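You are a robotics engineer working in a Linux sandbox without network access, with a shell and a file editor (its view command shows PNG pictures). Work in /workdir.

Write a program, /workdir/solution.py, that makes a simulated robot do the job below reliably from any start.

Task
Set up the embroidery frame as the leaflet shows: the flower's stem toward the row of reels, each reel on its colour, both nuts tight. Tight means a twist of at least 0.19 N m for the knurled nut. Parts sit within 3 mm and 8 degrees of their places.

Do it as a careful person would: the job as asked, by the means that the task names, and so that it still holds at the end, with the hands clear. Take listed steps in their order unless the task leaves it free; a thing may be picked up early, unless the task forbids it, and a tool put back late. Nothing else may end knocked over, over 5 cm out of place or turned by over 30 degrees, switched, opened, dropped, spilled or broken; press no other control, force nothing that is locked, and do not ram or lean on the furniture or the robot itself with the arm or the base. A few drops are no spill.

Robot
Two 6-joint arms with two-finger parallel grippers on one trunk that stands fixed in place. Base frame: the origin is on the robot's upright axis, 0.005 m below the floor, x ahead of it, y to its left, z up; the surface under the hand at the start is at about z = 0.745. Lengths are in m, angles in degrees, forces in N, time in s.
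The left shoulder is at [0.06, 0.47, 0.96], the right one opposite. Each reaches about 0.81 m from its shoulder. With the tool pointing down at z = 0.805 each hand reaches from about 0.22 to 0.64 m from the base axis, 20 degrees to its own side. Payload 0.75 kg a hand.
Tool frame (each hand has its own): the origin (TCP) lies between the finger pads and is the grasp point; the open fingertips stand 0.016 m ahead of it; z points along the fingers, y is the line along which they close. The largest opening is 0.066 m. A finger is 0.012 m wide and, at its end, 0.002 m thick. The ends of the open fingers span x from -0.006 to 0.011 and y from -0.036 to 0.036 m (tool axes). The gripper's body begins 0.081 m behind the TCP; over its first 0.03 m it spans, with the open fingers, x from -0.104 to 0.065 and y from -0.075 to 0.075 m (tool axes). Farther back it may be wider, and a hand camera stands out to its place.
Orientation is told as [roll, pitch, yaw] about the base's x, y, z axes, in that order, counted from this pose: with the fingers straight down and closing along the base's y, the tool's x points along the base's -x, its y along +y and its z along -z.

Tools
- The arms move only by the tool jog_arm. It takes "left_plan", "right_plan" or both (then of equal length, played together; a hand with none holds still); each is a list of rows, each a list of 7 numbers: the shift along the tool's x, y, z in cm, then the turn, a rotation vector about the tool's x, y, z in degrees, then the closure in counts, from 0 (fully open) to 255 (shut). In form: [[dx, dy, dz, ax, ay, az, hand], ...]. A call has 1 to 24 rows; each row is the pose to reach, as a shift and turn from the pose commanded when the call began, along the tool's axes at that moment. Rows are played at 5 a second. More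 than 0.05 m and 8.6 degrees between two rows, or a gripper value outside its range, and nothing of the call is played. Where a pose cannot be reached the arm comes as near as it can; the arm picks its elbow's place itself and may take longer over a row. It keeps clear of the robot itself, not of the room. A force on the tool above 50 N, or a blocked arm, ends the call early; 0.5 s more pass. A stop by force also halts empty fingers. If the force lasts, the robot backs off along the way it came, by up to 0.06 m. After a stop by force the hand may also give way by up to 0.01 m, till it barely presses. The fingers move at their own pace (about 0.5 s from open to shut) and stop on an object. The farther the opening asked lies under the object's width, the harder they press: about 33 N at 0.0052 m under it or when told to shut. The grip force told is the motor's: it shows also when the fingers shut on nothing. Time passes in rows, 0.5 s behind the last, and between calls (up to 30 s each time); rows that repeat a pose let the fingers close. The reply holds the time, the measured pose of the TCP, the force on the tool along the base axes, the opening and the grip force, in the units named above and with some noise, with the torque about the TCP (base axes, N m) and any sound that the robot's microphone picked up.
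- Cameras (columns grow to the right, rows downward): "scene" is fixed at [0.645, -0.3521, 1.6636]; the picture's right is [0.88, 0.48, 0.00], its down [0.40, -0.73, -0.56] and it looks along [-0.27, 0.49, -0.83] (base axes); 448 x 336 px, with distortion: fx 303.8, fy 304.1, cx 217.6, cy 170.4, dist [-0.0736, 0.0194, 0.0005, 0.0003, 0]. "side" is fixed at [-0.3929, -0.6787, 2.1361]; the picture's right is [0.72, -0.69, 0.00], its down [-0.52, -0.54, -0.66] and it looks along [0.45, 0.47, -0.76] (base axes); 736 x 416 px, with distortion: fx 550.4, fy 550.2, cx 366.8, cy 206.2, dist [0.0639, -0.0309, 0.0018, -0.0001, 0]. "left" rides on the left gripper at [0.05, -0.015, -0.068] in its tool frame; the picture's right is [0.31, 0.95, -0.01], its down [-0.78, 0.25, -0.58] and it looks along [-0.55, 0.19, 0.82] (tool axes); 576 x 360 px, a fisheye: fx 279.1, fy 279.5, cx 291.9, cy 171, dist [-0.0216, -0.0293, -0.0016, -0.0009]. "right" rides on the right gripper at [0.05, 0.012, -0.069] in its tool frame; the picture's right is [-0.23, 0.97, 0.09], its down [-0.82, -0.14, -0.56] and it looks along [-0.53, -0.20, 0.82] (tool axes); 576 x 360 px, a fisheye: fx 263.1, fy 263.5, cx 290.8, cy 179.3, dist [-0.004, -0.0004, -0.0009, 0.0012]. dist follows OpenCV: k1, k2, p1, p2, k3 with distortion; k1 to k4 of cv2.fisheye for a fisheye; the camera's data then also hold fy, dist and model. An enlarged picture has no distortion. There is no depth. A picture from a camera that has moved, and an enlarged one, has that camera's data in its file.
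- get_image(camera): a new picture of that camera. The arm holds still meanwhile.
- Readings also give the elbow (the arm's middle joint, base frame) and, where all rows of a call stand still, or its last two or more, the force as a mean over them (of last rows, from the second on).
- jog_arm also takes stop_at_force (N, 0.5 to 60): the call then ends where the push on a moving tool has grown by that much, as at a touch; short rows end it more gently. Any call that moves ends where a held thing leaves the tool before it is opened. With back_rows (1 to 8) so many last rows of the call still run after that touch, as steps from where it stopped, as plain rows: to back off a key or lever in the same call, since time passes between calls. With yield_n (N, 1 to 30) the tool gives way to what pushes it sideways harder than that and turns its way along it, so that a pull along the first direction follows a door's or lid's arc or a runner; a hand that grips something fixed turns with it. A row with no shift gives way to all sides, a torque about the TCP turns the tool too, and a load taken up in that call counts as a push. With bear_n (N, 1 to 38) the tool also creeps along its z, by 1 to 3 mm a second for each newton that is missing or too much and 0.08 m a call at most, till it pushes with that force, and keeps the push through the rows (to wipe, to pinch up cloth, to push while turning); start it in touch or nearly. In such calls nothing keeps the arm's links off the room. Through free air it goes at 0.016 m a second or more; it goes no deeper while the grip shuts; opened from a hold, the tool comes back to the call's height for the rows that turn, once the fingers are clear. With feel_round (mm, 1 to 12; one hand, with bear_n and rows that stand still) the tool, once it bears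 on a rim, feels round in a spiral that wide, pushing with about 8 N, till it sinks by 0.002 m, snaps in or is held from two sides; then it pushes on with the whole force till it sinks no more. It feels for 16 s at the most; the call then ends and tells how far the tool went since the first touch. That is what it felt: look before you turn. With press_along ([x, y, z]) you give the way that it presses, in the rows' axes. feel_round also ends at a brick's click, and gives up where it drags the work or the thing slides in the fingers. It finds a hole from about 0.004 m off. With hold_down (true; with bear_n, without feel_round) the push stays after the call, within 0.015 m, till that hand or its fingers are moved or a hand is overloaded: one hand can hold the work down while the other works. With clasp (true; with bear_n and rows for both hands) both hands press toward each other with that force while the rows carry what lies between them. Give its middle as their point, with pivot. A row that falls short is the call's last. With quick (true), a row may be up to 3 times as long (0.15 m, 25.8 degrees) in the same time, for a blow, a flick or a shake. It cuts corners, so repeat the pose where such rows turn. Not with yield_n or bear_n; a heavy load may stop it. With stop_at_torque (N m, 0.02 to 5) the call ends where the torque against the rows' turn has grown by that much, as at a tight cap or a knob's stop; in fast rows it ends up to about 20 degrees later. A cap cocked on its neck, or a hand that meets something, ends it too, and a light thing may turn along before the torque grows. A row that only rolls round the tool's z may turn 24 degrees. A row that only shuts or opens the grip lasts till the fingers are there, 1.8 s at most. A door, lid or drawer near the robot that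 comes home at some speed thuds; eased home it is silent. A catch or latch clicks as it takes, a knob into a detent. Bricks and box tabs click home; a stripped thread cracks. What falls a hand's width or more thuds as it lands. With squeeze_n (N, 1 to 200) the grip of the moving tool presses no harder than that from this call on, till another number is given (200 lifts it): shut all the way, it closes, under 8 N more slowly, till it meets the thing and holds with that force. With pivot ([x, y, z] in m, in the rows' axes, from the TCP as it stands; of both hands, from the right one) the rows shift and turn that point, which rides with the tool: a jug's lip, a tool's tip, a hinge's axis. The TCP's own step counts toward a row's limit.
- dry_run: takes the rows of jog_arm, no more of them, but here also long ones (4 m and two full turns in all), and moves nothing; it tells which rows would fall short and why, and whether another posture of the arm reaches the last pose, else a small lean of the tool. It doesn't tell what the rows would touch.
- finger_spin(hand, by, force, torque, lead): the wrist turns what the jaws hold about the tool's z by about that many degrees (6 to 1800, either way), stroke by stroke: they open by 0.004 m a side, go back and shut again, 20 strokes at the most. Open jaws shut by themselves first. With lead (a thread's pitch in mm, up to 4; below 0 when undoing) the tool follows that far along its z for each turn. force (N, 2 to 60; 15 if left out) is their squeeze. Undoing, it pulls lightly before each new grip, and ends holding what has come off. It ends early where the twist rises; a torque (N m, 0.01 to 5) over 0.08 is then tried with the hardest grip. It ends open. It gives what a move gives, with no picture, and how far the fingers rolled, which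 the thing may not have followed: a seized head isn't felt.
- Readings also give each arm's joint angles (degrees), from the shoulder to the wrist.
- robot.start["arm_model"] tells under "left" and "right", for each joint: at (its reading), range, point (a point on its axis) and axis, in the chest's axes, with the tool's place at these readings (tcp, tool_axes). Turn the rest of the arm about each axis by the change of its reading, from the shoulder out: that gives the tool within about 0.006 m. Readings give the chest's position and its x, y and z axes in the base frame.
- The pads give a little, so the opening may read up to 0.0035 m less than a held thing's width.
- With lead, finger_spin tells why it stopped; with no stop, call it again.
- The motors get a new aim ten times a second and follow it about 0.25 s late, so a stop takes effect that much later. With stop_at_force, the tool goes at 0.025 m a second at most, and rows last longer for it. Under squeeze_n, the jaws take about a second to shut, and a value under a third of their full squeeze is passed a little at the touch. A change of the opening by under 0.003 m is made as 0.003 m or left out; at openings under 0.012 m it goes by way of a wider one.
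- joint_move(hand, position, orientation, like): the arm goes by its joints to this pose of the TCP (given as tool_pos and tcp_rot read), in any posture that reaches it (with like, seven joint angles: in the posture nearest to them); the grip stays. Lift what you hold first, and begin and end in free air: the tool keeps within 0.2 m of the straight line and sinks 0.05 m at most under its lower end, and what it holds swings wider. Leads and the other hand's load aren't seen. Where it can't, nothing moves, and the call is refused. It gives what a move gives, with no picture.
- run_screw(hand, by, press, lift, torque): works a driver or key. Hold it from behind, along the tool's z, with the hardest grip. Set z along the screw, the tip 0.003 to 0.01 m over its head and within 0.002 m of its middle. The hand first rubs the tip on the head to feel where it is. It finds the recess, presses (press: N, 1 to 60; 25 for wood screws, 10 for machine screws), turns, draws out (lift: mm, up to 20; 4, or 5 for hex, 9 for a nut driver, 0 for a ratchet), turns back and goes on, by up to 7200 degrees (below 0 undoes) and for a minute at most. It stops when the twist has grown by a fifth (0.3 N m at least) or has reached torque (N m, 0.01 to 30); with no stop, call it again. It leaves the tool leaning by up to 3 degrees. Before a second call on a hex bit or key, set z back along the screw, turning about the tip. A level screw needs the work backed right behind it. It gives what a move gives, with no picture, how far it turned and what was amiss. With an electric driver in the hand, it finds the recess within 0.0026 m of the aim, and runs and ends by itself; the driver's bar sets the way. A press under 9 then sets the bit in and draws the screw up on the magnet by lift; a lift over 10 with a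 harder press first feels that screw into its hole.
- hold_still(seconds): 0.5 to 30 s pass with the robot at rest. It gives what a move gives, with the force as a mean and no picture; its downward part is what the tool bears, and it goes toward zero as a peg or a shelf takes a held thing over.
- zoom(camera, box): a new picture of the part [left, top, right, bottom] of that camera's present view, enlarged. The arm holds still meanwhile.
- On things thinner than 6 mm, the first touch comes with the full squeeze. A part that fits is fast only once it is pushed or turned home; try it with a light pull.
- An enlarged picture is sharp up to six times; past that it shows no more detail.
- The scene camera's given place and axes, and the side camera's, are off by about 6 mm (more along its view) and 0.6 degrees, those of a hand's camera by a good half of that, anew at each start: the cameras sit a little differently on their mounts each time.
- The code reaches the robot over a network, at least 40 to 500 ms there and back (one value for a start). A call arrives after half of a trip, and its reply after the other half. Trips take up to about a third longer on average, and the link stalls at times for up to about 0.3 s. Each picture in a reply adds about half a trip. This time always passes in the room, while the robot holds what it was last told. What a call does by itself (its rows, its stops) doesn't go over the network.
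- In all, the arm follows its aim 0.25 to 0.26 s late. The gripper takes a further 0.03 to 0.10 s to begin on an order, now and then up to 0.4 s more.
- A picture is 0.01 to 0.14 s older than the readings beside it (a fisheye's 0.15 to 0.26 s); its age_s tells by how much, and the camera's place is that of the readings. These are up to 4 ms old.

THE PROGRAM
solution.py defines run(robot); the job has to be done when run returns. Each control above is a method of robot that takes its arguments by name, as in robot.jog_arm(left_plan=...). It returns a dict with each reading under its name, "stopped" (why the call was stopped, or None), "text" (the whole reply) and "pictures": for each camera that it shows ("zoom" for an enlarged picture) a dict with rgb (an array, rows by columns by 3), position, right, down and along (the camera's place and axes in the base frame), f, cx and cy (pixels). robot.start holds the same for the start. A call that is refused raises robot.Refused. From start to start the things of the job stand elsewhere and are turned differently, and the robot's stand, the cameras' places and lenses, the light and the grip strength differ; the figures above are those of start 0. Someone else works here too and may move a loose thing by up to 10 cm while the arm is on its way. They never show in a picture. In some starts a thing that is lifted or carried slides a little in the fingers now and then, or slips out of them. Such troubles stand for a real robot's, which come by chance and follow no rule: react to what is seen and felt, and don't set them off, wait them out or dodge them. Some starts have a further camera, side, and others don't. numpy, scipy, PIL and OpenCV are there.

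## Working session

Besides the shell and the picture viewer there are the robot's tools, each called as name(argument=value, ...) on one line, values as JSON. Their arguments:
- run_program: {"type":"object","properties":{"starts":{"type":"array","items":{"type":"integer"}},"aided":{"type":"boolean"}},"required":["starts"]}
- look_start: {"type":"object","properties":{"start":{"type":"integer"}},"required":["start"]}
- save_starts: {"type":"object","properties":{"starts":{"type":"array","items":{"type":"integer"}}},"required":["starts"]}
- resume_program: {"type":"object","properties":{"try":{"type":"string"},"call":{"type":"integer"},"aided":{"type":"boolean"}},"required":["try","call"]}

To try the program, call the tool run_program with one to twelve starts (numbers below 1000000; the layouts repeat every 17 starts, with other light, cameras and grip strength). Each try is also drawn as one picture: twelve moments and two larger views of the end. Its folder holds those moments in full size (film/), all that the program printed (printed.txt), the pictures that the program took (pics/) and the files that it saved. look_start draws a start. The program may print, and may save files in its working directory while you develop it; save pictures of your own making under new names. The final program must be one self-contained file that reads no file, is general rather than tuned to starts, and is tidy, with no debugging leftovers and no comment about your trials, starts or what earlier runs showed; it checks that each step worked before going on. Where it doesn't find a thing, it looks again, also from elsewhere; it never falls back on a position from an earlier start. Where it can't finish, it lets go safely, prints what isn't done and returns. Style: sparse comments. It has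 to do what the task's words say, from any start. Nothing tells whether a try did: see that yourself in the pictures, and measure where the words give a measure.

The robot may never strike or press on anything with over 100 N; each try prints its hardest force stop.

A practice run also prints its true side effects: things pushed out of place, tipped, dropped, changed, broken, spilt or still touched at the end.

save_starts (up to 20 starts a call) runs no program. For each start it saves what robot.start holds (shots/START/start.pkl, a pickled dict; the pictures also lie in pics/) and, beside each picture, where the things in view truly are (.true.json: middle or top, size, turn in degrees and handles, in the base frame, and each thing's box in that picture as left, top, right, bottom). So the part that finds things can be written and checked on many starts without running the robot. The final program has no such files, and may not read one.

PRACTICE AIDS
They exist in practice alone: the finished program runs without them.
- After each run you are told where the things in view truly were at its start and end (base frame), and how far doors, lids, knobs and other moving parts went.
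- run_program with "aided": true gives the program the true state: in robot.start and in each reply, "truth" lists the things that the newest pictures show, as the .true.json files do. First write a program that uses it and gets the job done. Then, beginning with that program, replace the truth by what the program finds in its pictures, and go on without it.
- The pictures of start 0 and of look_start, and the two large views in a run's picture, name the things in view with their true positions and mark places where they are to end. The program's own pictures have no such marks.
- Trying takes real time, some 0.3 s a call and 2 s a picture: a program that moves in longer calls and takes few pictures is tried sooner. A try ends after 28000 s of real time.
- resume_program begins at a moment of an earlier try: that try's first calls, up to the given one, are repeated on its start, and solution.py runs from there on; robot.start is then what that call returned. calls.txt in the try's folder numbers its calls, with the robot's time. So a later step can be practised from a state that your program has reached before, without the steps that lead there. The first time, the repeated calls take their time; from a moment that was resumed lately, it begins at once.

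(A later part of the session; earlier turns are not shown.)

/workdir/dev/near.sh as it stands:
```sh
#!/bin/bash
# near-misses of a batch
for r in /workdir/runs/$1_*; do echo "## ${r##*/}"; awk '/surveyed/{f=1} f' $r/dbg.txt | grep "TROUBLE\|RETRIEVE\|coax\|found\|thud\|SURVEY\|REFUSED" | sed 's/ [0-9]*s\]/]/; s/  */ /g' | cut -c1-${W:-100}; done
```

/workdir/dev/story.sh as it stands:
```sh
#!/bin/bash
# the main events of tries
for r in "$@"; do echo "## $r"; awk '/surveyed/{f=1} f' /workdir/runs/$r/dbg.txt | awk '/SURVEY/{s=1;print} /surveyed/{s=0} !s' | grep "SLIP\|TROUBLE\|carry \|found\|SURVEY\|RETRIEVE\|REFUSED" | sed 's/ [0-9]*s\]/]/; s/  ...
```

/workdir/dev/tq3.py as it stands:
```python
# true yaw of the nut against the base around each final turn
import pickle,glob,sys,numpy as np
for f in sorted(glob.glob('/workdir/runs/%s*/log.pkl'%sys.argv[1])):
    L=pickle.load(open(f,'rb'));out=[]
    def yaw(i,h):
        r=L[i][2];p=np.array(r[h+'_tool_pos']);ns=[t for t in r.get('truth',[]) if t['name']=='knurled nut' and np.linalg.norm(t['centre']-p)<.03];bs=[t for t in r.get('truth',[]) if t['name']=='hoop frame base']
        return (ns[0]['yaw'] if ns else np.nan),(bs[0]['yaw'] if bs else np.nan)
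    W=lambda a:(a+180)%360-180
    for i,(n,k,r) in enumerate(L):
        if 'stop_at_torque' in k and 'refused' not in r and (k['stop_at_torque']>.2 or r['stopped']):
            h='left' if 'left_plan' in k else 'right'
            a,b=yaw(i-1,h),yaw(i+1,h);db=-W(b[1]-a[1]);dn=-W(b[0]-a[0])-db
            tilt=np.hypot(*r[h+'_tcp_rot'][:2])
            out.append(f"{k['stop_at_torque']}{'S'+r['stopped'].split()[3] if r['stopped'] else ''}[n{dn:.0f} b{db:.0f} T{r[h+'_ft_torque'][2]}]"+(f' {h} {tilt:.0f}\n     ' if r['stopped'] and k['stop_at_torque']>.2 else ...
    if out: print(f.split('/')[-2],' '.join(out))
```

```bash
cd /workdir && cat src/i_scout.py src/f_find.py
```

```text
# ---------------------------------------------------------------- looking about

class Scout:
    """Moves the cameras about and keeps the estimate of the table up to date."""
    SPOTS = ((.33, .3), (.56, .33), (.56, .08), (.28, .08), (.36, .52), (.68, .5))
    ASPECTS = ((.36, 0, 68), (.27, -40, 80), (.27, 40, 55), (.46, 0, 50))

    def __init__(self, robot):
        self.rig = Rig(robot)
        self.world, self.arms = self.rig.world, self.rig.arms
        self.planner, self.parked, self.traced, self.given_up = Planner(self.world), set(), set(), []

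    def load(self, arm):
        return next((body for body in self.world.bodies if body.known and body.parent == arm.hand), None)

    def hands_by_nearness(self, body):
        return sorted(HANDS, key=lambda hand: norm(self.world.pose(body)[:3, 3] - SHOULDER[hand]))

    def cruising(self, arm, T):
        load = self.load(arm)
        hang = arm.tool[2, 3] - self.world.pose(load)[2, 3] if load else .016
        rise = max(self.world.table + CRUISE + hang - T[2, 3], 0)
        for _ in range(12):
            q = arm.solve(above(arm.hand, T, rise))
            if q[4] > 119 * DEG:
                T = pose(T[:3, 3], rot(-3 * DEG * chain(arm.hand, q)[1][4]) @ T[:3, :3])
        return above(arm.hand, T, rise)

    def travel(self, arm, T):
        """Goes up to carrying height, across, and down to a pose."""
        if norm(gap(arm.tool, self.cruising(arm, arm.tool))) > .01:
            arm.line(self.cruising(arm, arm.tool), .02)
        if not arm.synchronous:
            arm.synchronise()
        top = self.cruising(arm, T)
        self.parked.discard(arm.hand)
        arm.follow(self.planner.route(arm, top, self.load(arm)) + [arm.solve(P) for P in between(top, T, .016)])

    def park(self, arm):
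        if arm.hand not in self.parked:
            self.travel(arm, beside_shoulder(arm.hand, 0, .27, 1.09, 18, 62))
            if arm.opening < OPEN:
                arm.grip(OPEN)
            self.parked.add(arm.hand)

    def use(self, hand):
        self.park(self.arms[HANDS[hand == 'left']])
        return self.arms[hand]

    def study(self, shot, thorough=False):
        """Takes in a picture and looks in it for what is missing; tells which things are where they were."""
        world = self.world
        if shot.camera not in world.anchored:
            if shot.camera in HANDS:
                world.settle(shot, [shot.camera], 30)
            if not Sight(world, shot).anchor():
                return []
        scores = world.track(shot)
        shown, sight = matched(scores), Sight(world, shot)
        if shot.camera in HANDS:
            sight.chart()
        for body in world.bodies if shot.camera in HANDS else world.all('leaflet'):
            share, count = scores.get(body, (0, 0))
            if body in shown:
                body.missed = False
            elif share < .25 and count >= 18 and body.parent is None and world.in_sight(shot, body) > .5:
                body.missed |= norm(gap(world.eye(shot), world.pose(body))[:3]) < .55
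            if body.known and not body.missed:
                continue
            ways = 2 + (body.kind in ('cushion', 'nut')) if thorough and body.kind in FALLEN else 1
            if (sight.anchor() if body is world.base else
                    sight.find_on_base(body) or any(sight.find(body, tips) for tips in range(ways))):
                sight = Sight(world, shot)
        return shown

    def view(self, hand, point, distance, aside=0, steepness=80, thorough=False):
        T = self.planner.vantage(self.arms[hand], np.array(point), distance, aside, steepness)
        if T is None:
            return []
        arm = self.use(hand)
        self.travel(arm, T)
        if arm.opening < OPEN:
            arm.grip(OPEN)
        return self.study(self.rig.picture(hand), thorough)

    def calibrate(self, hand):
        """Learns an arm's errors from views of the base."""
        world, side, count = self.world, np.sign(SHOULDER[hand][1]), 0
        for y, distance, aside, steepness in ((.1, .48, 0, 72), (-.1, .4, 35, 55), (.25, .34, -30, 75),
                                              (0, .48, -15, 50), (.1, .44, 50, 70), (.2, .4, 15, 60),
                                              (-.15, .44, -45, 62)):
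            point = world.pose(world.base)[:3, 3] if world.base.known else (.44, y * side, world.table)
            world.anchored.discard(hand)
            count += world.base in self.view(hand, point, distance, aside * side, steepness)
            if count == 3:
                break
        if not count:
            raise Trouble(f'the {hand} camera does not find the base')
        world.anchored.add(hand)

    def trace(self, body):
        """Looks about a body's last place until a second view bears out where it is found."""
        world = self.world
        self.traced.add(body)
        for hand, aspect in itertools.product(self.hands_by_nearness(body), self.ASPECTS):
            point = np.append(world.pose(body)[:2, 3], world.table)
            if body in self.view(hand, point, *aspect, thorough=True):
                return
        if body.missed and body is not world.base:
            body.mirages.append(world.pose(body))
            body.parent = body.local = None

    def examine(self, nut):
        """Tells from an enlarged oblique view which way up a nut lies on the table."""
        world = self.world
        for hand, aside in itertools.product(self.hands_by_nearness(nut), (0, 40, -40)):
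            if not self.view(hand, world.pose(nut)[:3, 3], .33, aside, 45) or quarters(world.pose(nut)) == 1:
                continue
            place = pose([*world.pose(nut)[:2, 3], world.table])
            shot, shares = self.rig.close_up(hand, place[:3, 3], .035), {}
            for tips in (0, 2):
                with world.trial():
                    world.put(nut, None, place @ tipped('nut', tips, world.scale), spread(2, 0, 0, 0))
                    shares[tips] = world.settle(shot, [nut], 10, limit=60).get(nut, (0, 0))[0]
            tips = max(shares, key=shares.get)
            if shares[tips] > max(.45, shares[2 - tips] + .12) and world.in_sight(shot, nut) > .8:
                return world.put(nut, None, place @ tipped('nut', tips, world.scale), spread(2, 0, 0, 0))

    def search(self):
        """Looks for the things that are not where they were: about their last places, then all over the table."""
        world = self.world
        for body in world.bodies:
            if body.known and body.missed:
                self.trace(body)
        for aside, steepness, distance in ((25, 62, .36), (-30, 75, .28), (0, 50, .42)):
            for (hand, side), (x, y) in itertools.product((('right', -1), ('left', 1)), self.SPOTS):
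                wanted = [body for body in world.bodies if not body.known and body not in self.given_up]
                if not wanted:
                    return
                thorough = aside <= 0 or any(body.mirages for body in wanted)
                self.view(hand, (x, y * side, world.table), distance, aside * side, steepness, thorough)
                for body in wanted:
                    if thorough and body.known:
                        self.trace(body)
        self.given_up = [body for body in world.bodies if not body.known]

    def survey(self):
        world = self.world
        for arm in self.arms.values():
            if arm.command is None:
                arm.synchronise()
        for arm in sorted(self.arms.values(), key=lambda arm: -arm.tool[2, 3]):
            self.park(arm)
        world.unlearn()
        self.given_up = []
        for hand, side in zip(HANDS, (1, -1)):
            self.overlook()
            self.calibrate(hand)
            for (x, y), aside in zip(self.SPOTS[:2], (-25, 20)):
                self.view(hand, (x, y * side + .07, world.table), .4, aside * side)
        self.overlook()
        self.search()

    def orient(self):
        for _ in range(2):
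            with contextlib.suppress(Trouble):
                return self.survey()
        self.survey()

    def overlook(self):
        for camera in self.rig.fixed:
            if camera not in self.world.anchored:
                self.study(self.rig.close_up(camera, (.54, .04, self.world.table + .03), .38))


# ---------------------------------------------------------------- finding things

# For each kind: the height of the face that is sought, the grid (mm), the turns tried (degrees), its telling colour.
SIGNS = {
    'base': (23, 7, range(0, 180, 6), WOOD),
    'leaflet': (4, 7, range(-135, -44, 3), WHITE),
    'cradle': (11, 4, range(0, 180, 9), WOOD),
    'ring': (10, 4, range(0, 180, 9), DARK),
    'hoop': (6, 4, range(0, 360, 20), PETAL),
    'cushion': (24, 3, [0], RED),
    'post': (50, 2, [0], DARK),
    'nut': (15, 2, [0], CHROME),
    **{name: (38, 2, [0], SHAPES[name][1].colours[0]) for name in FLOSS},
}


def signs(kind, tips):
    if not tips or kind not in FALLEN:
        return SIGNS[kind]
    height, turns = (1.4 * RADIUS[kind], range(0, 360, 20)) if tips == 1 else (HEIGHT[kind], [0])
    return height, SIGNS[kind][1], turns, FALLEN[kind][0].colours[0]


def tones(rgb):
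    return np.log(np.asarray(rgb, np.float32) + 25) @ np.array([[1, 0, 0], [-1, -1, 1], [0, 1, 0]], np.float32)


def likeness(rgb, colour):
    """How well pixels have a colour, from 0 to 1. Small things come out paler than they are."""
    miss, hue = tones(rgb) - tones(colour), (tones(colour) - tones(MAT)) * [1, 1, 0]
    miss = miss - np.clip(miss @ hue / (hue @ hue + 1e-6), -.35, 0)[..., None] * hue
    return 1 / (1 + (norm(miss / ([.05, .07, .3] + .12 * np.abs(hue))) / 2.2) ** 4)


@functools.lru_cache(None)
def template(kind, tips, turn):
    """A thing's colours from above with a margin of mat, and the weight of each."""
    height, step = signs(kind, tips)[:2]
    solids, T = (FALLEN if tips else SHAPES)[kind], pose(-UP * 50, rot_z(turn * DEG)) @ tipped(kind, tips, 1.)
    half = step * (int(max(norm(apply(T, s.middle)[:2]) + s.reach for s in solids) / MM / step) + 3)
    points = lattice([-half] * 2, [half + 1] * 2, step) * MM
    depth, colour, owner = (a.reshape(*points.shape[:2], -1)
                            for a in cast([(solids, T, 1.)], unit(level(points, -50).reshape(-1, 3))))
    face = np.abs(50 - depth[..., 0] - height * MM) < .035
    margin = cv2.dilate(face.astype(np.uint8), cv2.getStructuringElement(cv2.MORPH_ELLIPSE, (7, 7)))
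    weight = np.float32(face | (margin > 0) & (owner[..., 0] < 0))
    return cv2.GaussianBlur(colour, (0, 0), .7), weight / weight.sum()


def concordance(rgb, colours, weight):
    """How well the contrasts about each point of a picture agree with a template's, up to 1."""
    picture, pattern = (tones(c) * np.float32([2, 1.3, 1]) for c in (rgb, colours))
    pattern -= (pattern * weight[..., None]).sum((0, 1))
    common = sum(cv2.filter2D(picture[..., c], -1, pattern[..., c] * weight) for c in range(3))
    variance = cv2.filter2D((picture ** 2).sum(-1), -1, weight) - (cv2.filter2D(picture, -1, weight) ** 2).sum(-1)
    return 2 * common / (variance + (pattern ** 2 * weight[..., None]).sum())


class Sight:
    """A picture with its colours balanced on the mat, set against the estimate."""

    def __init__(self, world, shot):
        self.world, self.shot = world, shot
        pixels = lattice([0, 0], shot.size + 3, 4)
        rays, eye = shot.rays(pixels), world.eye(shot)
        self.items, placed, _ = world.scene(shot)
        depth, self.owner = (a.reshape(rays.shape[:2]) for a in cast(placed, rays.reshape(-1, 3))[::2])
        self.rays = rays @ eye[:3, :3].T
        depth = np.minimum(depth, (world.table - eye[2, 3]) / np.minimum(self.rays[..., 2], -1e-6))
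        self.ground = eye[:3, 3] + self.rays * depth[..., None]
        self.rgb = shot.sample(pixels) * shot.shows(rays)[..., None]
        middle = (np.abs(self.ground[..., :2] - [.5, .05]) < [.27, .5]).all(-1)
        rgb = self.rgb[middle & (self.owner < 0) & (self.rgb[..., 1] > 65)]
        if len(rgb) > 400:
            purple = (.35 * rgb[:, 0] + .65 * rgb[:, 2]) / rgb[:, 1]
            world.gain[shot.camera] = MAT / np.median(rgb[purple > np.quantile(purple, .85) - .03], 0)
        self.gain = world.gain.get(shot.camera, 1.)

    def colours(self, points, ignored=()):
        """The colours at a grid of points, and where the picture has a clear view of them."""
        P = apply(inverse(self.world.eye(self.shot)), points)
        pixels = self.shot.project(P)
        cell = np.round(np.clip(pixels, 0, self.shot.size - 1) / 4).astype(int)
        blocks = np.array([item not in ignored for item in self.items] + [False])
        clear = self.shot.shows(P) & ~blocks[self.owner[cell[..., 1], cell[..., 0]]]
        return self.shot.sample(pixels) * self.gain, clear

    def chart(self):
        """Notes where the mat lies bare."""
        rgb, clear = self.colours(level(CELLS, self.world.table))
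        self.world.mat |= clear & (np.maximum(likeness(rgb, MAT), likeness(rgb * 1.4, MAT)) > .75)

    def candidates(self, kind, ignored, tips=0):
        height, step, turns, _ = signs(kind, tips)
        size, table = MM * (1 if kind == 'leaflet' else self.world.scale), self.world.table
        points = lattice(*AREA, step * size)
        rgb, clear = self.colours(level(points, table + height * size), ignored)
        x, y, w, h = cv2.boundingRect(cv2.dilate(clear.astype(np.uint8), np.ones((9, 9))))
        if not w:
            return
        rgb[~clear] = MAT
        rgb, points = rgb[y:y + h, x:x + w], points[y:y + h, x:x + w]
        scores = np.array([concordance(rgb, *template(kind, tips, turn)) for turn in turns])
        best = scores.max(0)
        peaks = np.argwhere((best == cv2.dilate(best, np.ones((9, 9)))) & (best > .35))
        for i, j in sorted(peaks, key=lambda p: -best[p[0], p[1]])[:3 if len(turns) > 1 else 7]:
            turn = rot_z(turns[scores[:, i, j].argmax()] * DEG)
            yield pose([*points[i, j], table], turn) @ tipped(kind, tips, self.world.scale)

    def agreement(self, body):
        """How well the picture has the body's telling colour, over how many pixels, and its share in view."""
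        items, placed, _ = self.world.scene(self.shot)
        i, tips = items.index(body), quarters(self.world.pose(body))
        solids, T, scale = placed[i]
        corners = self.shot.project(apply(T, outline(self.shot, solids, T, scale)[0] * scale))
        low, high = np.clip([corners.min(0), corners.max(0)], -self.shot.size, 2 * self.shot.size)
        step = max((high - low).max() / 45, 1)
        pixels = lattice(low, high + 1, step).reshape(-1, 2)
        rays = self.shot.rays(pixels)
        _, colour, owner = cast(placed, rays)
        shown = (owner == i) & self.shot.shows(rays)
        telling = shown & (colour == signs(body.kind, tips)[3]).all(1)
        if not telling.any():
            return 0, 0, 0
        rgb = self.shot.sample(pixels[None, telling]) * self.gain
        rivals = FLOSS if body.kind in FLOSS else [body.kind]
        like = {kind: likeness(rgb, signs(kind, tips)[3]).mean() for kind in rivals}
        return (2 * like[body.kind] - sum(like.values()), telling.sum() * step ** 2,
                shown.sum() / (cast([placed[i]], rays)[2] == 0).sum())

    def peg_colours(self, T):
        """The colours under the pegs of a base at this pose, if they show there."""
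        points = level(np.array(PEGS)[:, None] + circle(12, 12), BOARD_TOP) * MM * self.world.scale
        rgb, clear = self.colours(apply(T, points), self.world.bodies)
        shares = {name: (likeness(rgb, colour) * clear).mean(1) for name, colour in FLOSS.items()}
        order = max(itertools.permutations(FLOSS), key=lambda o: sum(shares[n][i] for i, n in enumerate(o)))
        return order if np.median([shares[n][i] for i, n in enumerate(order)]) > .5 else None

    def flower(self, T, body):
        """The hoop's pose, turned to where its bloom is seen."""
        points = lattice([-45, -45], [46, 46], 2)
        rgb, clear = self.colours(apply(T, level(points, 1.5) * MM * self.world.scale), [body])
        x, y = (points * (likeness(rgb, PETAL) * clear * (norm(points) < 45))[..., None]).sum((0, 1))
        return T @ pose(R=rot_z(np.arctan2(-x, y)))

    def confirms(self, body, start=None):
        world, T = self.world, self.world.pose(body)
        slack = (30 if body.kind in ('base', 'leaflet') else 2.5 * SIGNS[body.kind][1]) * MM
        limit = slack * self.shot.focal[0] / norm(T[:3, 3] - world.eye(self.shot)[:3, 3])
        share, count = world.fit(self.shot, [body], limit, start).get(body, (0, 0))
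        if share < .5 or count < 14:
            return False
        like, area, in_view = self.agreement(body)
        # Much in a room is as brown as a post.
        return (like > (.42 / share if body.kind == 'post' else .5) and area > 45
                and in_view > (.35 if body is world.base and world.pegs else .55))

    def find(self, body, tips=0):
        """Looks for a body anywhere on the table, tipped by so many quarter turns."""
        world = self.world
        doubt = spread(40, 0, 0, 10 if len(signs(body.kind, tips)[2]) > 1 else 0)
        for T in self.candidates(body.kind, [body], tips):
            if body.kind == 'leaflet' and abs(T[1, 3] - world.pose(world.base)[1, 3]) > .4:
                continue
            if any(quarters(P) == tips and norm(gap(P, T)[:2]) < .015 for P in body.mirages):
                continue
            with world.trial() as keep:
                world.put(body, None, T, doubt)
                if body.kind == 'hoop':
                    self.confirms(body)
                    world.put(body, None, self.flower(world.pose(body), body), doubt)
                if self.agreement(body)[0] > .25 and self.confirms(body):
                    return keep()
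        return False

    def find_on_base(self, body):
        """Looks for a body at the places on the base to which it was last brought."""
        world = self.world
        for place in body.places:
            with world.trial() as keep:
                world.put(body, world.base, world.pose(world.base) @ place, spread(1.5, 4, 3, 3))
                if self.confirms(body):
                    return keep()
        return False

    def retrieve(self, body, loosen):
        """Looks for a body near where it was, after a function has widened the doubt about it."""
        with self.world.trial() as keep:
            loosen()
            share, count = self.world.settle(self.shot, [body], 20, .75, 60).get(body, (0, 0))
            return count >= 14 and share > (.45 if self.agreement(body)[0] > .3 else .6) and keep()

    def anchor(self):
        """Finds the base, and with it a camera's error, however large."""
        world, base = self.world, self.world.base
        for T in [*self.candidates('base', world.bodies), *([world.pose(base)] if base.known else [])]:
            for T in (T, T @ pose(R=rot_z(np.pi))):
                if base.known and abs(heading(T @ inverse(world.pose(base)))) > (80 if base.missed else 25) * DEG:
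                    continue
                with world.trial() as keep:
                    if not base.known or base.missed:
                        world.put(base, None, T, spread(40, 0, 0, 10))
                    if self.confirms(base, world.shifted(self.shot, T @ inverse(world.pose(base)))):
                        order = world.pegs or self.peg_colours(world.pose(base))
                        if order:
                            world.pegs, base.solids = order, base_solids(order)
                            world.anchored.add(self.shot.camera)
                            return keep()
        return False
```

```bash
cd /workdir && W=140 dev/story.sh 035_start238; cat runs/035_start238/printed.txt | tail; ls runs/035_start238; dev/near.sh 035
```

```text
## 035_start238
[30] carry yellow left cost 0.2 tilt -0 True [0.383, 0.272, 0.767] tips 0 0 w 0.023
[54] carry green left cost 0.9 tilt 18 True [0.387, 0.229, 0.767] tips 0 0 w 0.023
[75] carry pink right cost 0.1 tilt -0 False [0.27, 0.03, 0.745] tips 0 0 w 0.023
[94] carry pink left cost 0.3 tilt -0 True [0.391, 0.186, 0.767] tips 0 0 w 0.023
[122] carry cushion right cost 1.8 tilt 26 True [0.402, 0.107, 0.767] tips 0 0 w 0.041
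[129] RETRIEVE cushion False cushion err [ 64. -46.8 0.1] tilt 0.0/0
[129] TROUBLE the cushion is not where it was
[147] found cushion 0 err [-0.4 -1.3 0.1] tilt 0.0/0
[149] carry cushion right cost 1.6 tilt 33 True [0.402, 0.107, 0.767] tips 0 0 w 0.041
[160] RETRIEVE cushion True cushion err [-0.3 -1.1 0.6] tilt 2.1/0
[177] carry post left cost 0.2 tilt 9 True [0.485, 0.271, 0.767] tips 0 0 w 0.024
[214] carry post left cost 2.2 tilt 33 True [0.501, 0.102, 0.767] tips 0 0 w 0.024
[253] carry cradle left cost 2.3 tilt -9 True [0.493, 0.187, 0.814] tips 0 0 w 0.008
[266] TROUBLE the left arm was stopped in row 20 (left hand): the held thing left the tool; the commanded pose is now the measured one
[357] TROUBLE the cradle is nowhere to be seen
[357] SURVEY
[455] TROUBLE the cradle is nowhere to be seen
Stopped: the cradle is nowhere to be seen.
Not done: cradle, hoop, ring, nut, nut.
calls 457, real 774 s, cpu 102 s
calls.txt
dbg.txt
film
film.png
log.pkl
pics
printed.txt
snap.pkl
solution.py
## 035_start227
[208] coax post True [ 0.1 -0.1 -4.3]
[275] coax post True [-0.4 0. -5.8]
[399] RETRIEVE nut True nut err [-0.3 0.1 -0.3] tilt 4.8/5
## 035_start230
[188] found post 0 post err [-0.5 -0.1 -1. ] tilt 0.0/0
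[188] RETRIEVE post True post err [-0.6 -0.1 -1. ] tilt 0.0/0
[215] RETRIEVE post True post err [ 0.3 -1. -0.7] tilt 1.0/1
## 035_start231
[227] RETRIEVE cradle False cradle err [-73.3 53.1 0.2] tilt 0.0/0 yaw 102.5/-78.0
[227] TROUBLE the cradle is not where it was
[232] found cradle 0 cradle err [-0.7 -0.2 0.2] tilt 0.0/0 yaw 102.1/-78.0
[329] coax ring False [2.9 0.5 0.6] [ 1.9 -1.1 0.4]
[347] coax ring False [5.4 0.8 0.4] [4.9 0. 0.3]
[365] coax ring False [ 0.7 -0.3 -1. ] [1.3 0.7 0. ]
[378] coax ring True [ 0.6 0. -3.9] [ 0.4 -0.3 -4.3]
## 035_start232
[123] RETRIEVE cushion True cushion err [ 1.1 -0.6 0.9] tilt 10.5/2
[135] coax cushion True [ 1.4 1.2 -4.2]
[305] coax ring True [-0.8 -0.2 -8.8] [-1.1 -0.7 -5.5]
## 035_start233
[90] found pink 0 pink err [ 2. -0.9 0.3] tilt 0.0/0
[90] RETRIEVE pink True pink err [ 2. -0.9 0.3] tilt 0.0/0
[245] RETRIEVE post True post err [-0.3 0.3 1. ] tilt 1.2/1
[718] coax nut False [ 2.4 -1.8 -0. ]
## 035_start234
[83] found pink 0 pink err [1. 0. 0.] tilt 0.0/0
[83] RETRIEVE pink True pink err [0.9 0. 0. ] tilt 0.0/0
[304] RETRIEVE hoop True hoop err [ 0.3 -0.8 0.9] tilt 0.4/0 yaw -98.3/-98.0
[328] RETRIEVE hoop True hoop err [-0.1 0.1 0.6] tilt 0.4/0 yaw -93.2/-92.0
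[390] coax nut True [-0.4 0. -4. ]
## 035_start235
[264] coax cradle True [ 0.5 0. -7.5] [ 0.4 -0.1 -4.7]
[349] coax ring True [ 0. 1.1 -6. ] [-0.8 0.5 -9. ]
[360] coax ring True [ 0.3 -0.1 -9.3] [ 0.9 0.2 -4.1]
[526] coax nut True [ 0.4 -0.6 -1.8]
[665] found on base hoop err [-0.8 -0.5 1.7] tilt 0.7/0 yaw -90.9/-94.0
## 035_start236
[197] coax post True [ 0.8 0.6 -5.5]
[266] RETRIEVE hoop True hoop err [ 0.9 -0.4 0.2] tilt 1.8/2 yaw 108.9/110.0
## 035_start237
[277] TROUBLE the right arm was stopped in row 5 (right hand): the held thing left the tool; the com
[283] found hoop 0 hoop err [-0.9 0.6 0.1] tilt 0.0/0 yaw -50.7/-51.0
[331] RETRIEVE ring True ring err [ 0.4 -0.2 1.3] tilt 2.2/2 yaw 92.1/-88.0
[383] TROUBLE the left arm was stopped in row 7 (left hand): the held thing left the tool; the comma
[392] found nut 0 nut err [0.1 0.5 0.6] tilt 0.0/0
[397] examined found 0 nut err [0. 0.7 0.6] tilt 0.0/0
## 035_start238
[129] RETRIEVE cushion False cushion err [ 64. -46.8 0.1] tilt 0.0/0
[129] TROUBLE the cushion is not where it was
[147] found cushion 0 cushion err [-0.4 -1.3 0.1] tilt 0.0/0
[160] RETRIEVE cushion True cushion err [-0.3 -1.1 0.6] tilt 2.1/0
[266] TROUBLE the left arm was stopped in row 20 (left hand): the held thing left the tool; the comm
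[357] TROUBLE the cradle is nowhere to be seen
[357] SURVEY
[360] found leaflet 0 
[363] found ring 0 ring err [ 2.5 -0.3 -0.4] tilt 0.0/0 yaw 99.2/-81.0
[363] found nut 0 nut err [-0.7 0.9 -0. ] tilt 0.0/0
[365] found hoop 0 hoop err [-0.8 -1.3 0.4] tilt 0.0/0 yaw -62.3/-62.0
[365] found nut 0 nut err [-2.6 0.1 -0. ] tilt 0.0/0
[455] TROUBLE the cradle is nowhere to be seen
## 035_start239
[237] coax post False [ 0.5 0.8 -0. ]
[246] coax post False [1.1 0.3 0. ]
[296] coax post True [ 0.4 0.2 -5.6]
[325] RETRIEVE cradle True cradle err [ 1. -0.5 0.7] tilt 1.3/1 yaw 60.2/60.0
[334] RETRIEVE cradle True cradle err [ 1.1 -0.1 0.7] tilt 2.4/2 yaw 60.8/60.0
## 035_start243
[240] coax post True [-0.5 -0. -4.4]
[275] coax post True [ 0.5 0. -8.6]
[293] RETRIEVE cradle True cradle err [ 1.7 -0.3 0.1] tilt 0.4/0 yaw -102.9/-103.0
[430] coax nut True [ 0. 0.1 -3. ]
```

```bash
cd /workdir && awk -F'[][ ]' '$2>=250 && $2<=285' runs/035_start238/dbg.txt | cut -c1-200; ls runs/035_start238/pics | sed -n 1,400p | tr '\n' ' ' | cut -c1-2500; cat dev/show.py
```

```text
[250 475s]     moved left 18 miss [0.7 0.2 1.  0.1 0.  0.4] F [1.2, -2.0, 3.6]
[251 477s]   grip left 36.5 -> 36.9 0.1
[252 479s]     moved left 8 miss [0.1 0.3 0.6 0.1 0.  0.2] F [1.0, -1.7, -5.8]
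[253 479s]   see left  base:0.69/178 crad:0.80/3 ring:0.68/68 post:0.76/39 post:0.77/34 left:0.76/117
[253 479s] placed post err [-0.2 -0.1 -0.1] tilt 0.0/0 [ 0.4  0.2 -0.2 -0.  -0.  -0. ]
[253 479s] seat error [ 0.3  0.3 -0.2 -0.  -0.  -0. ] True
[253 479s] === MARK advance cradle
[253 479s] carry cradle left cost 2.3 tilt -9 True [0.493, 0.187, 0.814] tips 0 0 w 0.008
[254 482s]     moved left 3 miss [ 1.   0.2  1.  -0.  -0.3  0.4] F [-0.9, 0.0, -6.3]
[256 490s]     moved left 34 miss [ 1.  -1.6  1.  -0.1 -0.  -0.3] F [1.8, -0.5, 5.3]
[257 491s]   grip left 19.5 -> 20.1 0.1
[258 491s]   see left  base:0.98/6 crad:0.80/374 left:0.86/110
[259 493s]     moved left 3 miss [-0.2  1.   0.4  0.   0.3 -0. ] F [1.7, -0.4, 4.4]
[260 495s]     moved left 4 miss [0.6 0.3 0.5 0.1 0.1 0.1] F [1.6, 0.3, 3.9]
[260 495s]     nudge [-0.6 -0.3 -1.6 -0.1 -0.  -0.1]
[261 496s]     moved left 1 miss [-0.1  0.1  0.2  0.   0.   0.1] F [-3.7, -1.2, 3.8]
[262 497s]   grip left 0.0 -> 6.5 32.6
[263 499s]     moved left 6 miss [ 0.7  0.5  0.3  0.1 -0.   0.4] F [-1.6, -0.5, -8.8]
[264 499s]   see left  base:0.78/23 crad:0.73/297 left:0.67/95 | cradle err [ 1.   0.2 -0.2] tilt 0.2/0 yaw -86.9/-87.0 doubt 0.91
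[265 502s]     moved left 7 miss [ 0.3  0.9  0.7 -0.  -0.1  0.4] F [0.8, -0.6, -8.2]
[266 507s] STOPPED jog_arm stopped in row 20 (left hand): the held thing left the tool
[266 507s] TROUBLE the left arm was stopped in row 20 (left hand): the held thing left the tool; the commanded pose is now the measured one
[267 508s]   grip left 19.5 -> 20.1 0.2
[268 509s]     moved left 2 miss [-0.8  0.6 -3.7  0.1  0.4  0.1] F [0.2, -0.1, -6.0]
[270 513s]     moved left 9 miss [ 0.1  0.2 -0.2 -0.1 -0.1 -0. ] F [12.2, -8.8, 3.1]
[271 515s]   grip left 66.0 -> 65.7 0.0
[272 515s]   see left  base:0.77/263 ring:0.89/115 cush:0.34/25 pink:0.48/22 gree:0.62/17 yell:0.72/22 post:0.45/27 post:0.40/25 nut:0.68/20 left:0.93/109
[272 515s] MISSED ['cradle']
[273 518s]     moved left 10 miss [-0.3  1.4 -2.2  0.3  0.2  0.2] F [-2.2, 1.9, 2.5]
[274 518s]   see left  base:0.78/240 ring:0.86/104 hoop:0.81/107 cush:0.40/1 pink:0.21/24 gree:0.80/20 yell:0.76/5 post:0.58/32 post:0.48/30 left:0.84/109
[274 518s] MISSED ['cradle']
[275 524s]     moved left 19 miss [ 0.  -1.2 -0.6 -0.4  0.1 -0.3] F [1.8, -1.5, 3.6]
[276 524s]   see left  base:0.77/224 ring:0.79/78 hoop:0.83/100 cush:0.93/15 pink:0.31/28 gree:0.57/31 yell:0.85/35 post:0.07/9 post:0.23/18 left:0.85/109
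[276 524s] MISSED ['cradle']
[277 526s]     moved left 1 miss [ 1.2 -0.2  0.5  0.1 -0.  -0. ] F [0.1, -0.2, -6.4]
[278 530s]     moved left 12 miss [ 0.  -0.2  0.  -0.1 -0.   0.1] F [7.1, -7.2, 3.7]
[279 530s]   see left  base:0.69/264 ring:0.85/102 hoop:0.51/7 cush:0.25/18 pink:0.40/23 gree:0.54/20 yell:0.64/22 post:0.34/25 post:0.31/25 nut:0.69/20 left:0.92/109
[279 530s] MISSED ['cradle']
[280 536s]     moved left 22 miss [-0.6 -0.   0.4 -0.3  0.   0.1] F [1.2, -1.0, -5.7]
[283 544s]     moved right 26 miss [ 0.7  0.2 -0.1  0.3 -0.2  0.1] F [-9.3, -16.6, -3.0]
[284 544s]   see right  base:0.61/323 ring:0.75/108 hoop:0.86/134 cush:0.57/24 pink:0.42/32 gree:0.51/7 post:0.36/23 post:0.50/26 righ:0.89/94
[284 544s] MISSED ['cradle']
[285 547s]     moved right 6 miss [-1.1 -0.2  0.2  0.1 -0.1 -0. ] F [8.0, 14.3, 2.9]
000_left.json 000_left.png 000_right.json 000_right.png 000_scene.json 000_scene.png 000_side.json 000_side.png 008_zoom.json 008_zoom.png 009_zoom.json 009_zoom.png 012_left.json 012_left.png 015_left.json 015_left.png 018_left.json 018_left.png 020_left.json 020_left.png 023_left.json 023_left.png 030_right.json 030_right.png 033_right.json 033_right.png 036_right.json 036_right.png 039_right.json 039_right.png 042_right.json 042_right.png 050_left.json 050_left.png 056_left.json 056_left.png 060_left.json 060_left.png 063_left.json 063_left.png 067_left.json 067_left.png 072_left.json 072_left.png 079_left.json 079_left.png 085_left.json 085_left.png 089_left.json 089_left.png 091_left.json 091_left.png 093_left.json 093_left.png 098_left.json 098_left.png 106_right.json 106_right.png 111_right.json 111_right.png 115_right.json 115_right.png 121_right.json 121_right.png 131_left.json 131_left.png 139_left.json 139_left.png 142_left.json 142_left.png 144_left.json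 144_left.png 145_zoom.json 145_zoom.png 149_left.json 149_left.png 153_left.json 153_left.png 161_right.json 161_right.png 167_right.json 167_right.png 169_right.json 169_right.png 173_right.json 173_right.png 176_right.json 176_right.png 182_left.json 182_left.png 184_left.json 184_left.png 191_right.json 191_right.png 196_right.json 196_right.png 201_right.json 201_right.png 203_right.json 203_right.png 204_zoom.json 204_zoom.png 210_right.json 210_right.png 214_right.json 214_right.png 223_left.json 223_left.png 233_left.json 233_left.png 236_left.json 236_left.png 238_left.json 238_left.png 239_zoom.json 239_zoom.png 240_zoom.json 240_zoom.png 243_left.json 243_left.png 244_left.json 244_left.png 245_zoom.json 245_zoom.png 246_zoom.json 246_zoom.png 250_left.json 250_left.png 254_left.json 254_left.png 260_left.json 260_left.png 268_left.json 268_left.png 271_left.json 271_left.png 273_left.json 273_left.png 274_zoom.json 274_zoom.png 275_zoom.json 275_zoom.png 281_left.json 281_left.png 282_left.json 282_left.png 283_zoom.json 283_zoom.png 284_zoom.json 284_zoom.png 291_left.json 291_left.png 295_left.json 295_left.png 301_left.json 301_left.png 307_left.json 307_left.png 316_left.json 316_left.png 318_left.json 318_left.png 320_left.json 320_left.png 323_left.json 323_left.png 329_right.json 329_right.png 331_right.json 331_right.png 333_right.json 333_right.png 335_right.json 335_right.png 337_right.json 337_right.png 339_right.json 339_right.png 342_right.json 342_right.png 344_right.js
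# usage: show.py run idx... [-raw] [-z]
exec(open('/workdir/dev/off.py').read())
ims=[];tags=[]
for a in sys.argv[1:]:
    if a[0]=='-': continue
    if '_' in a: run=a;L=load(run);S=snaps(run);continue
    i=int(a);w=world_of(S['pic',i]);sh=shot_of(L,i)
    if '-pre' not in sys.argv: print(i,fmt(w.observe(sh)))
    ims.append(cv2.resize(sh.rgb,None,fx=2,fy=2) if '-raw' in sys.argv else draw(w,sh,2));tags.append(f'{run} {i}')
    if '-c' in sys.argv and sh.model=='fisheye': ims[-1]=ims[-1][100:560,250:900]
c=2 if len(ims)<=4 else 3
mont(ims,'/workdir/pics/show.png',c,1500//c,(1060 if '-c' in sys.argv else 940)//c,tags)
```

View /workdir/runs/035_start238/film.png

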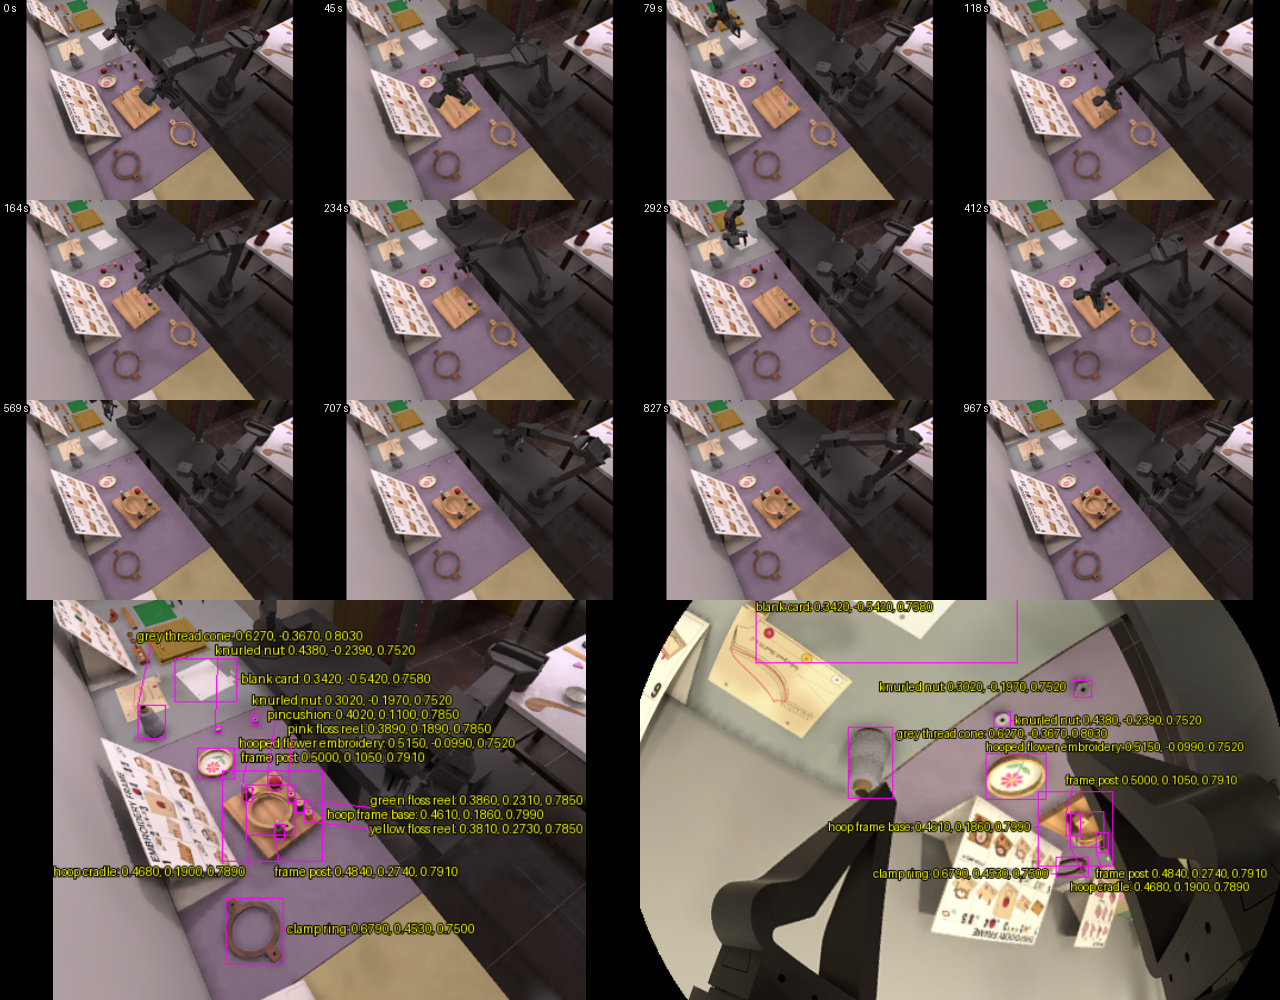

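```bash
cd /workdir && export OMP_NUM_THREADS=1 OPENBLAS_NUM_THREADS=1 && python dev/show.py -c -raw -pre 035_start238 272 274 276 284; python dev/nutz.py 035 2>&1 | tail -30; python dev/tq3.py 035 2>&1 | tail -30
```

```text
035_start227 | n 16 xy 0.1 zerr 0.2..1.7 end 1.1 | n 15 xy 0.0 zerr -0.3..1.0 end 1.0
035_start230 | n 11 xy 0.0 zerr -1.6..0.1 end -0.4 | n 15 xy 0.0 zerr -1.1..-0.2 end -0.4
035_start231 | n 18 xy 0.0 zerr 0.1..1.1 end 0.1 | n 16 xy 0.0 zerr -0.2..0.7 end 0.1
035_start232 | n 17 xy 0.0 zerr -0.7..1.0 end -0.7 | n  8 xy 0.0 zerr -0.7..0.2 end -0.7
035_start233 | n 32 xy 0.0 zerr -0.9..0.3 end -0.1 | n  7 xy 0.0 zerr 0.3..2.0 end 0.3
035_start234 | n  7 xy 0.0 zerr -0.6..1.0 end -0.6 | n  7 xy 0.0 zerr -0.9..-0.1 end -0.6
035_start235 | n  8 xy 0.0 zerr -0.3..0.5 end 0.0 | n 10 xy 0.0 zerr -0.3..0.5 end 0.0
035_start236 | n 15 xy 0.0 zerr -1.1..0.2 end -0.1 | n  9 xy 0.0 zerr -1.0..-0.1 end -0.1
035_start237 | n  7 xy 0.0 zerr -0.6..1.9 end -0.6 | n  7 xy 0.0 zerr -0.8..0.4 end -0.6
035_start238
035_start239 | n 27 xy 0.0 zerr -0.3..0.7 end 0.3 | n 21 xy 0.0 zerr -0.4..1.0 end 0.3
035_start243 | n 23 xy 0.0 zerr -0.1..0.8 end 0.4 | n  8 xy 0.0 zerr 0.4..1.4 end 0.4
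     
035_start230 0.13S7[n42 b-0 T-0.18] 0.29[n7 b-0 T0.29] 0.13S2[n5 b-0 T-0.16] 0.25S3[n0 b-0 T-0.1] left 4
      0.13S7[n46 b-0 T-0.21] 0.29[n8 b-0 T0.28] 0.13S2[n4 b-0 T-0.19] 0.25[n5 b-0 T0.22] 0.13S2[n0 b-0 T-0.33] 0.21S9[n1 b-0 T-0.04] left 4
     
035_start231 0.13S7[n46 b-0 T-0.23] 0.29[n3 b-0 T0.32] 0.13S2[n1 b-1 T-0.2] 0.25S16[n1 b-0 T-0.02] right 8
      0.13S7[n40 b-0 T-0.09] 0.29[n5 b-0 T0.1] 0.13S3[n0 b-0 T-0.2] 0.25[n2 b-0 T0.26] 0.13S3[n0 b-0 T-0.23] 0.21[n1 b-0 T0.17] 0.13S3[n2 b-0 T-0.21] 0.21[n6 b-0 T0.29] 0.13S4[n0 b-0 T-0.14] 0.2S16[n1 b-0 T-0.07]
035_start232 0.13S16[n108 b1 T-0.39] 0.29S3[n1 b-1 T-0.17] right 15
      0.13S13[n84 b-0 T-0.24] 0.29S4[n4 b-0 T-0.02] right 4
     
035_start233 0.13S12[n66 b1 T-0.43] 0.29[n1 b-0 T0.35] 0.13S4[n0 b-0 T-0.39] 0.25S3[n0 b-0 T-0.22] left 39
      0.13S24[n177 b-0 T-0.27] 0.29S7[n6 b-0 T-0.09] left 12
     
035_start234 0.13S9[n58 b-0 T-0.24] 0.29S3[n0 b-0 T-0.24] left 1
      0.13S8[n39 b-0 T-0.14] 0.29S8[n10 b-0 T-0.07] left 1
     
035_start235 0.13S21[n148 b-0 T-0.32] 0.29S6[n4 b-0 T-0.11] left 9
      0.13S5[n28 b-0 T-0.37] 0.29S4[n0 b-0 T-0.22] left 2
     
035_start236 0.13S21[n139 b-0 T-0.25] 0.29[n11 b-0 T0.39] 0.13S3[n-5 b-0 T-0.38] 0.25[n5 b1 T0.41] 0.13S2[n0 b-0 T-0.31] 0.21[n1 b-0 T0.37] 0.13S4[n0 b-0 T-0.19] 0.21S12[n0 b-0 T-0.01] right 3
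      0.13S11[n73 b-0 T-0.08] 0.29S7[n0 b-0 T-0.11] left 2
     
035_start237 0.13S11[n76 b-0 T-0.33] 0.29S13[n4 b-0 T-0.12] left 10
      0.13S5[n20 b-0 T-0.2] 0.29S11[n9 b-0 T-0.27] right 6
     
035_start239 0.13S5[n20 b-0 T-0.4] 0.29S3[n0 b-0 T-0.27] left 28
      0.13S5[n28 b-0 T-0.09] 0.13S4[n22 b1 T-0.22] 0.29S6[n7 b-0 T-0.3] right 16
     
035_start243 0.13S3[n16 b-0 T-0.49] 0.29S3[n1 b-0 T-0.32] left 35
      0.13S7[n11 b-0 T-0.54] 0.29S4[n0 b-0 T-0.07] left 7
     
```

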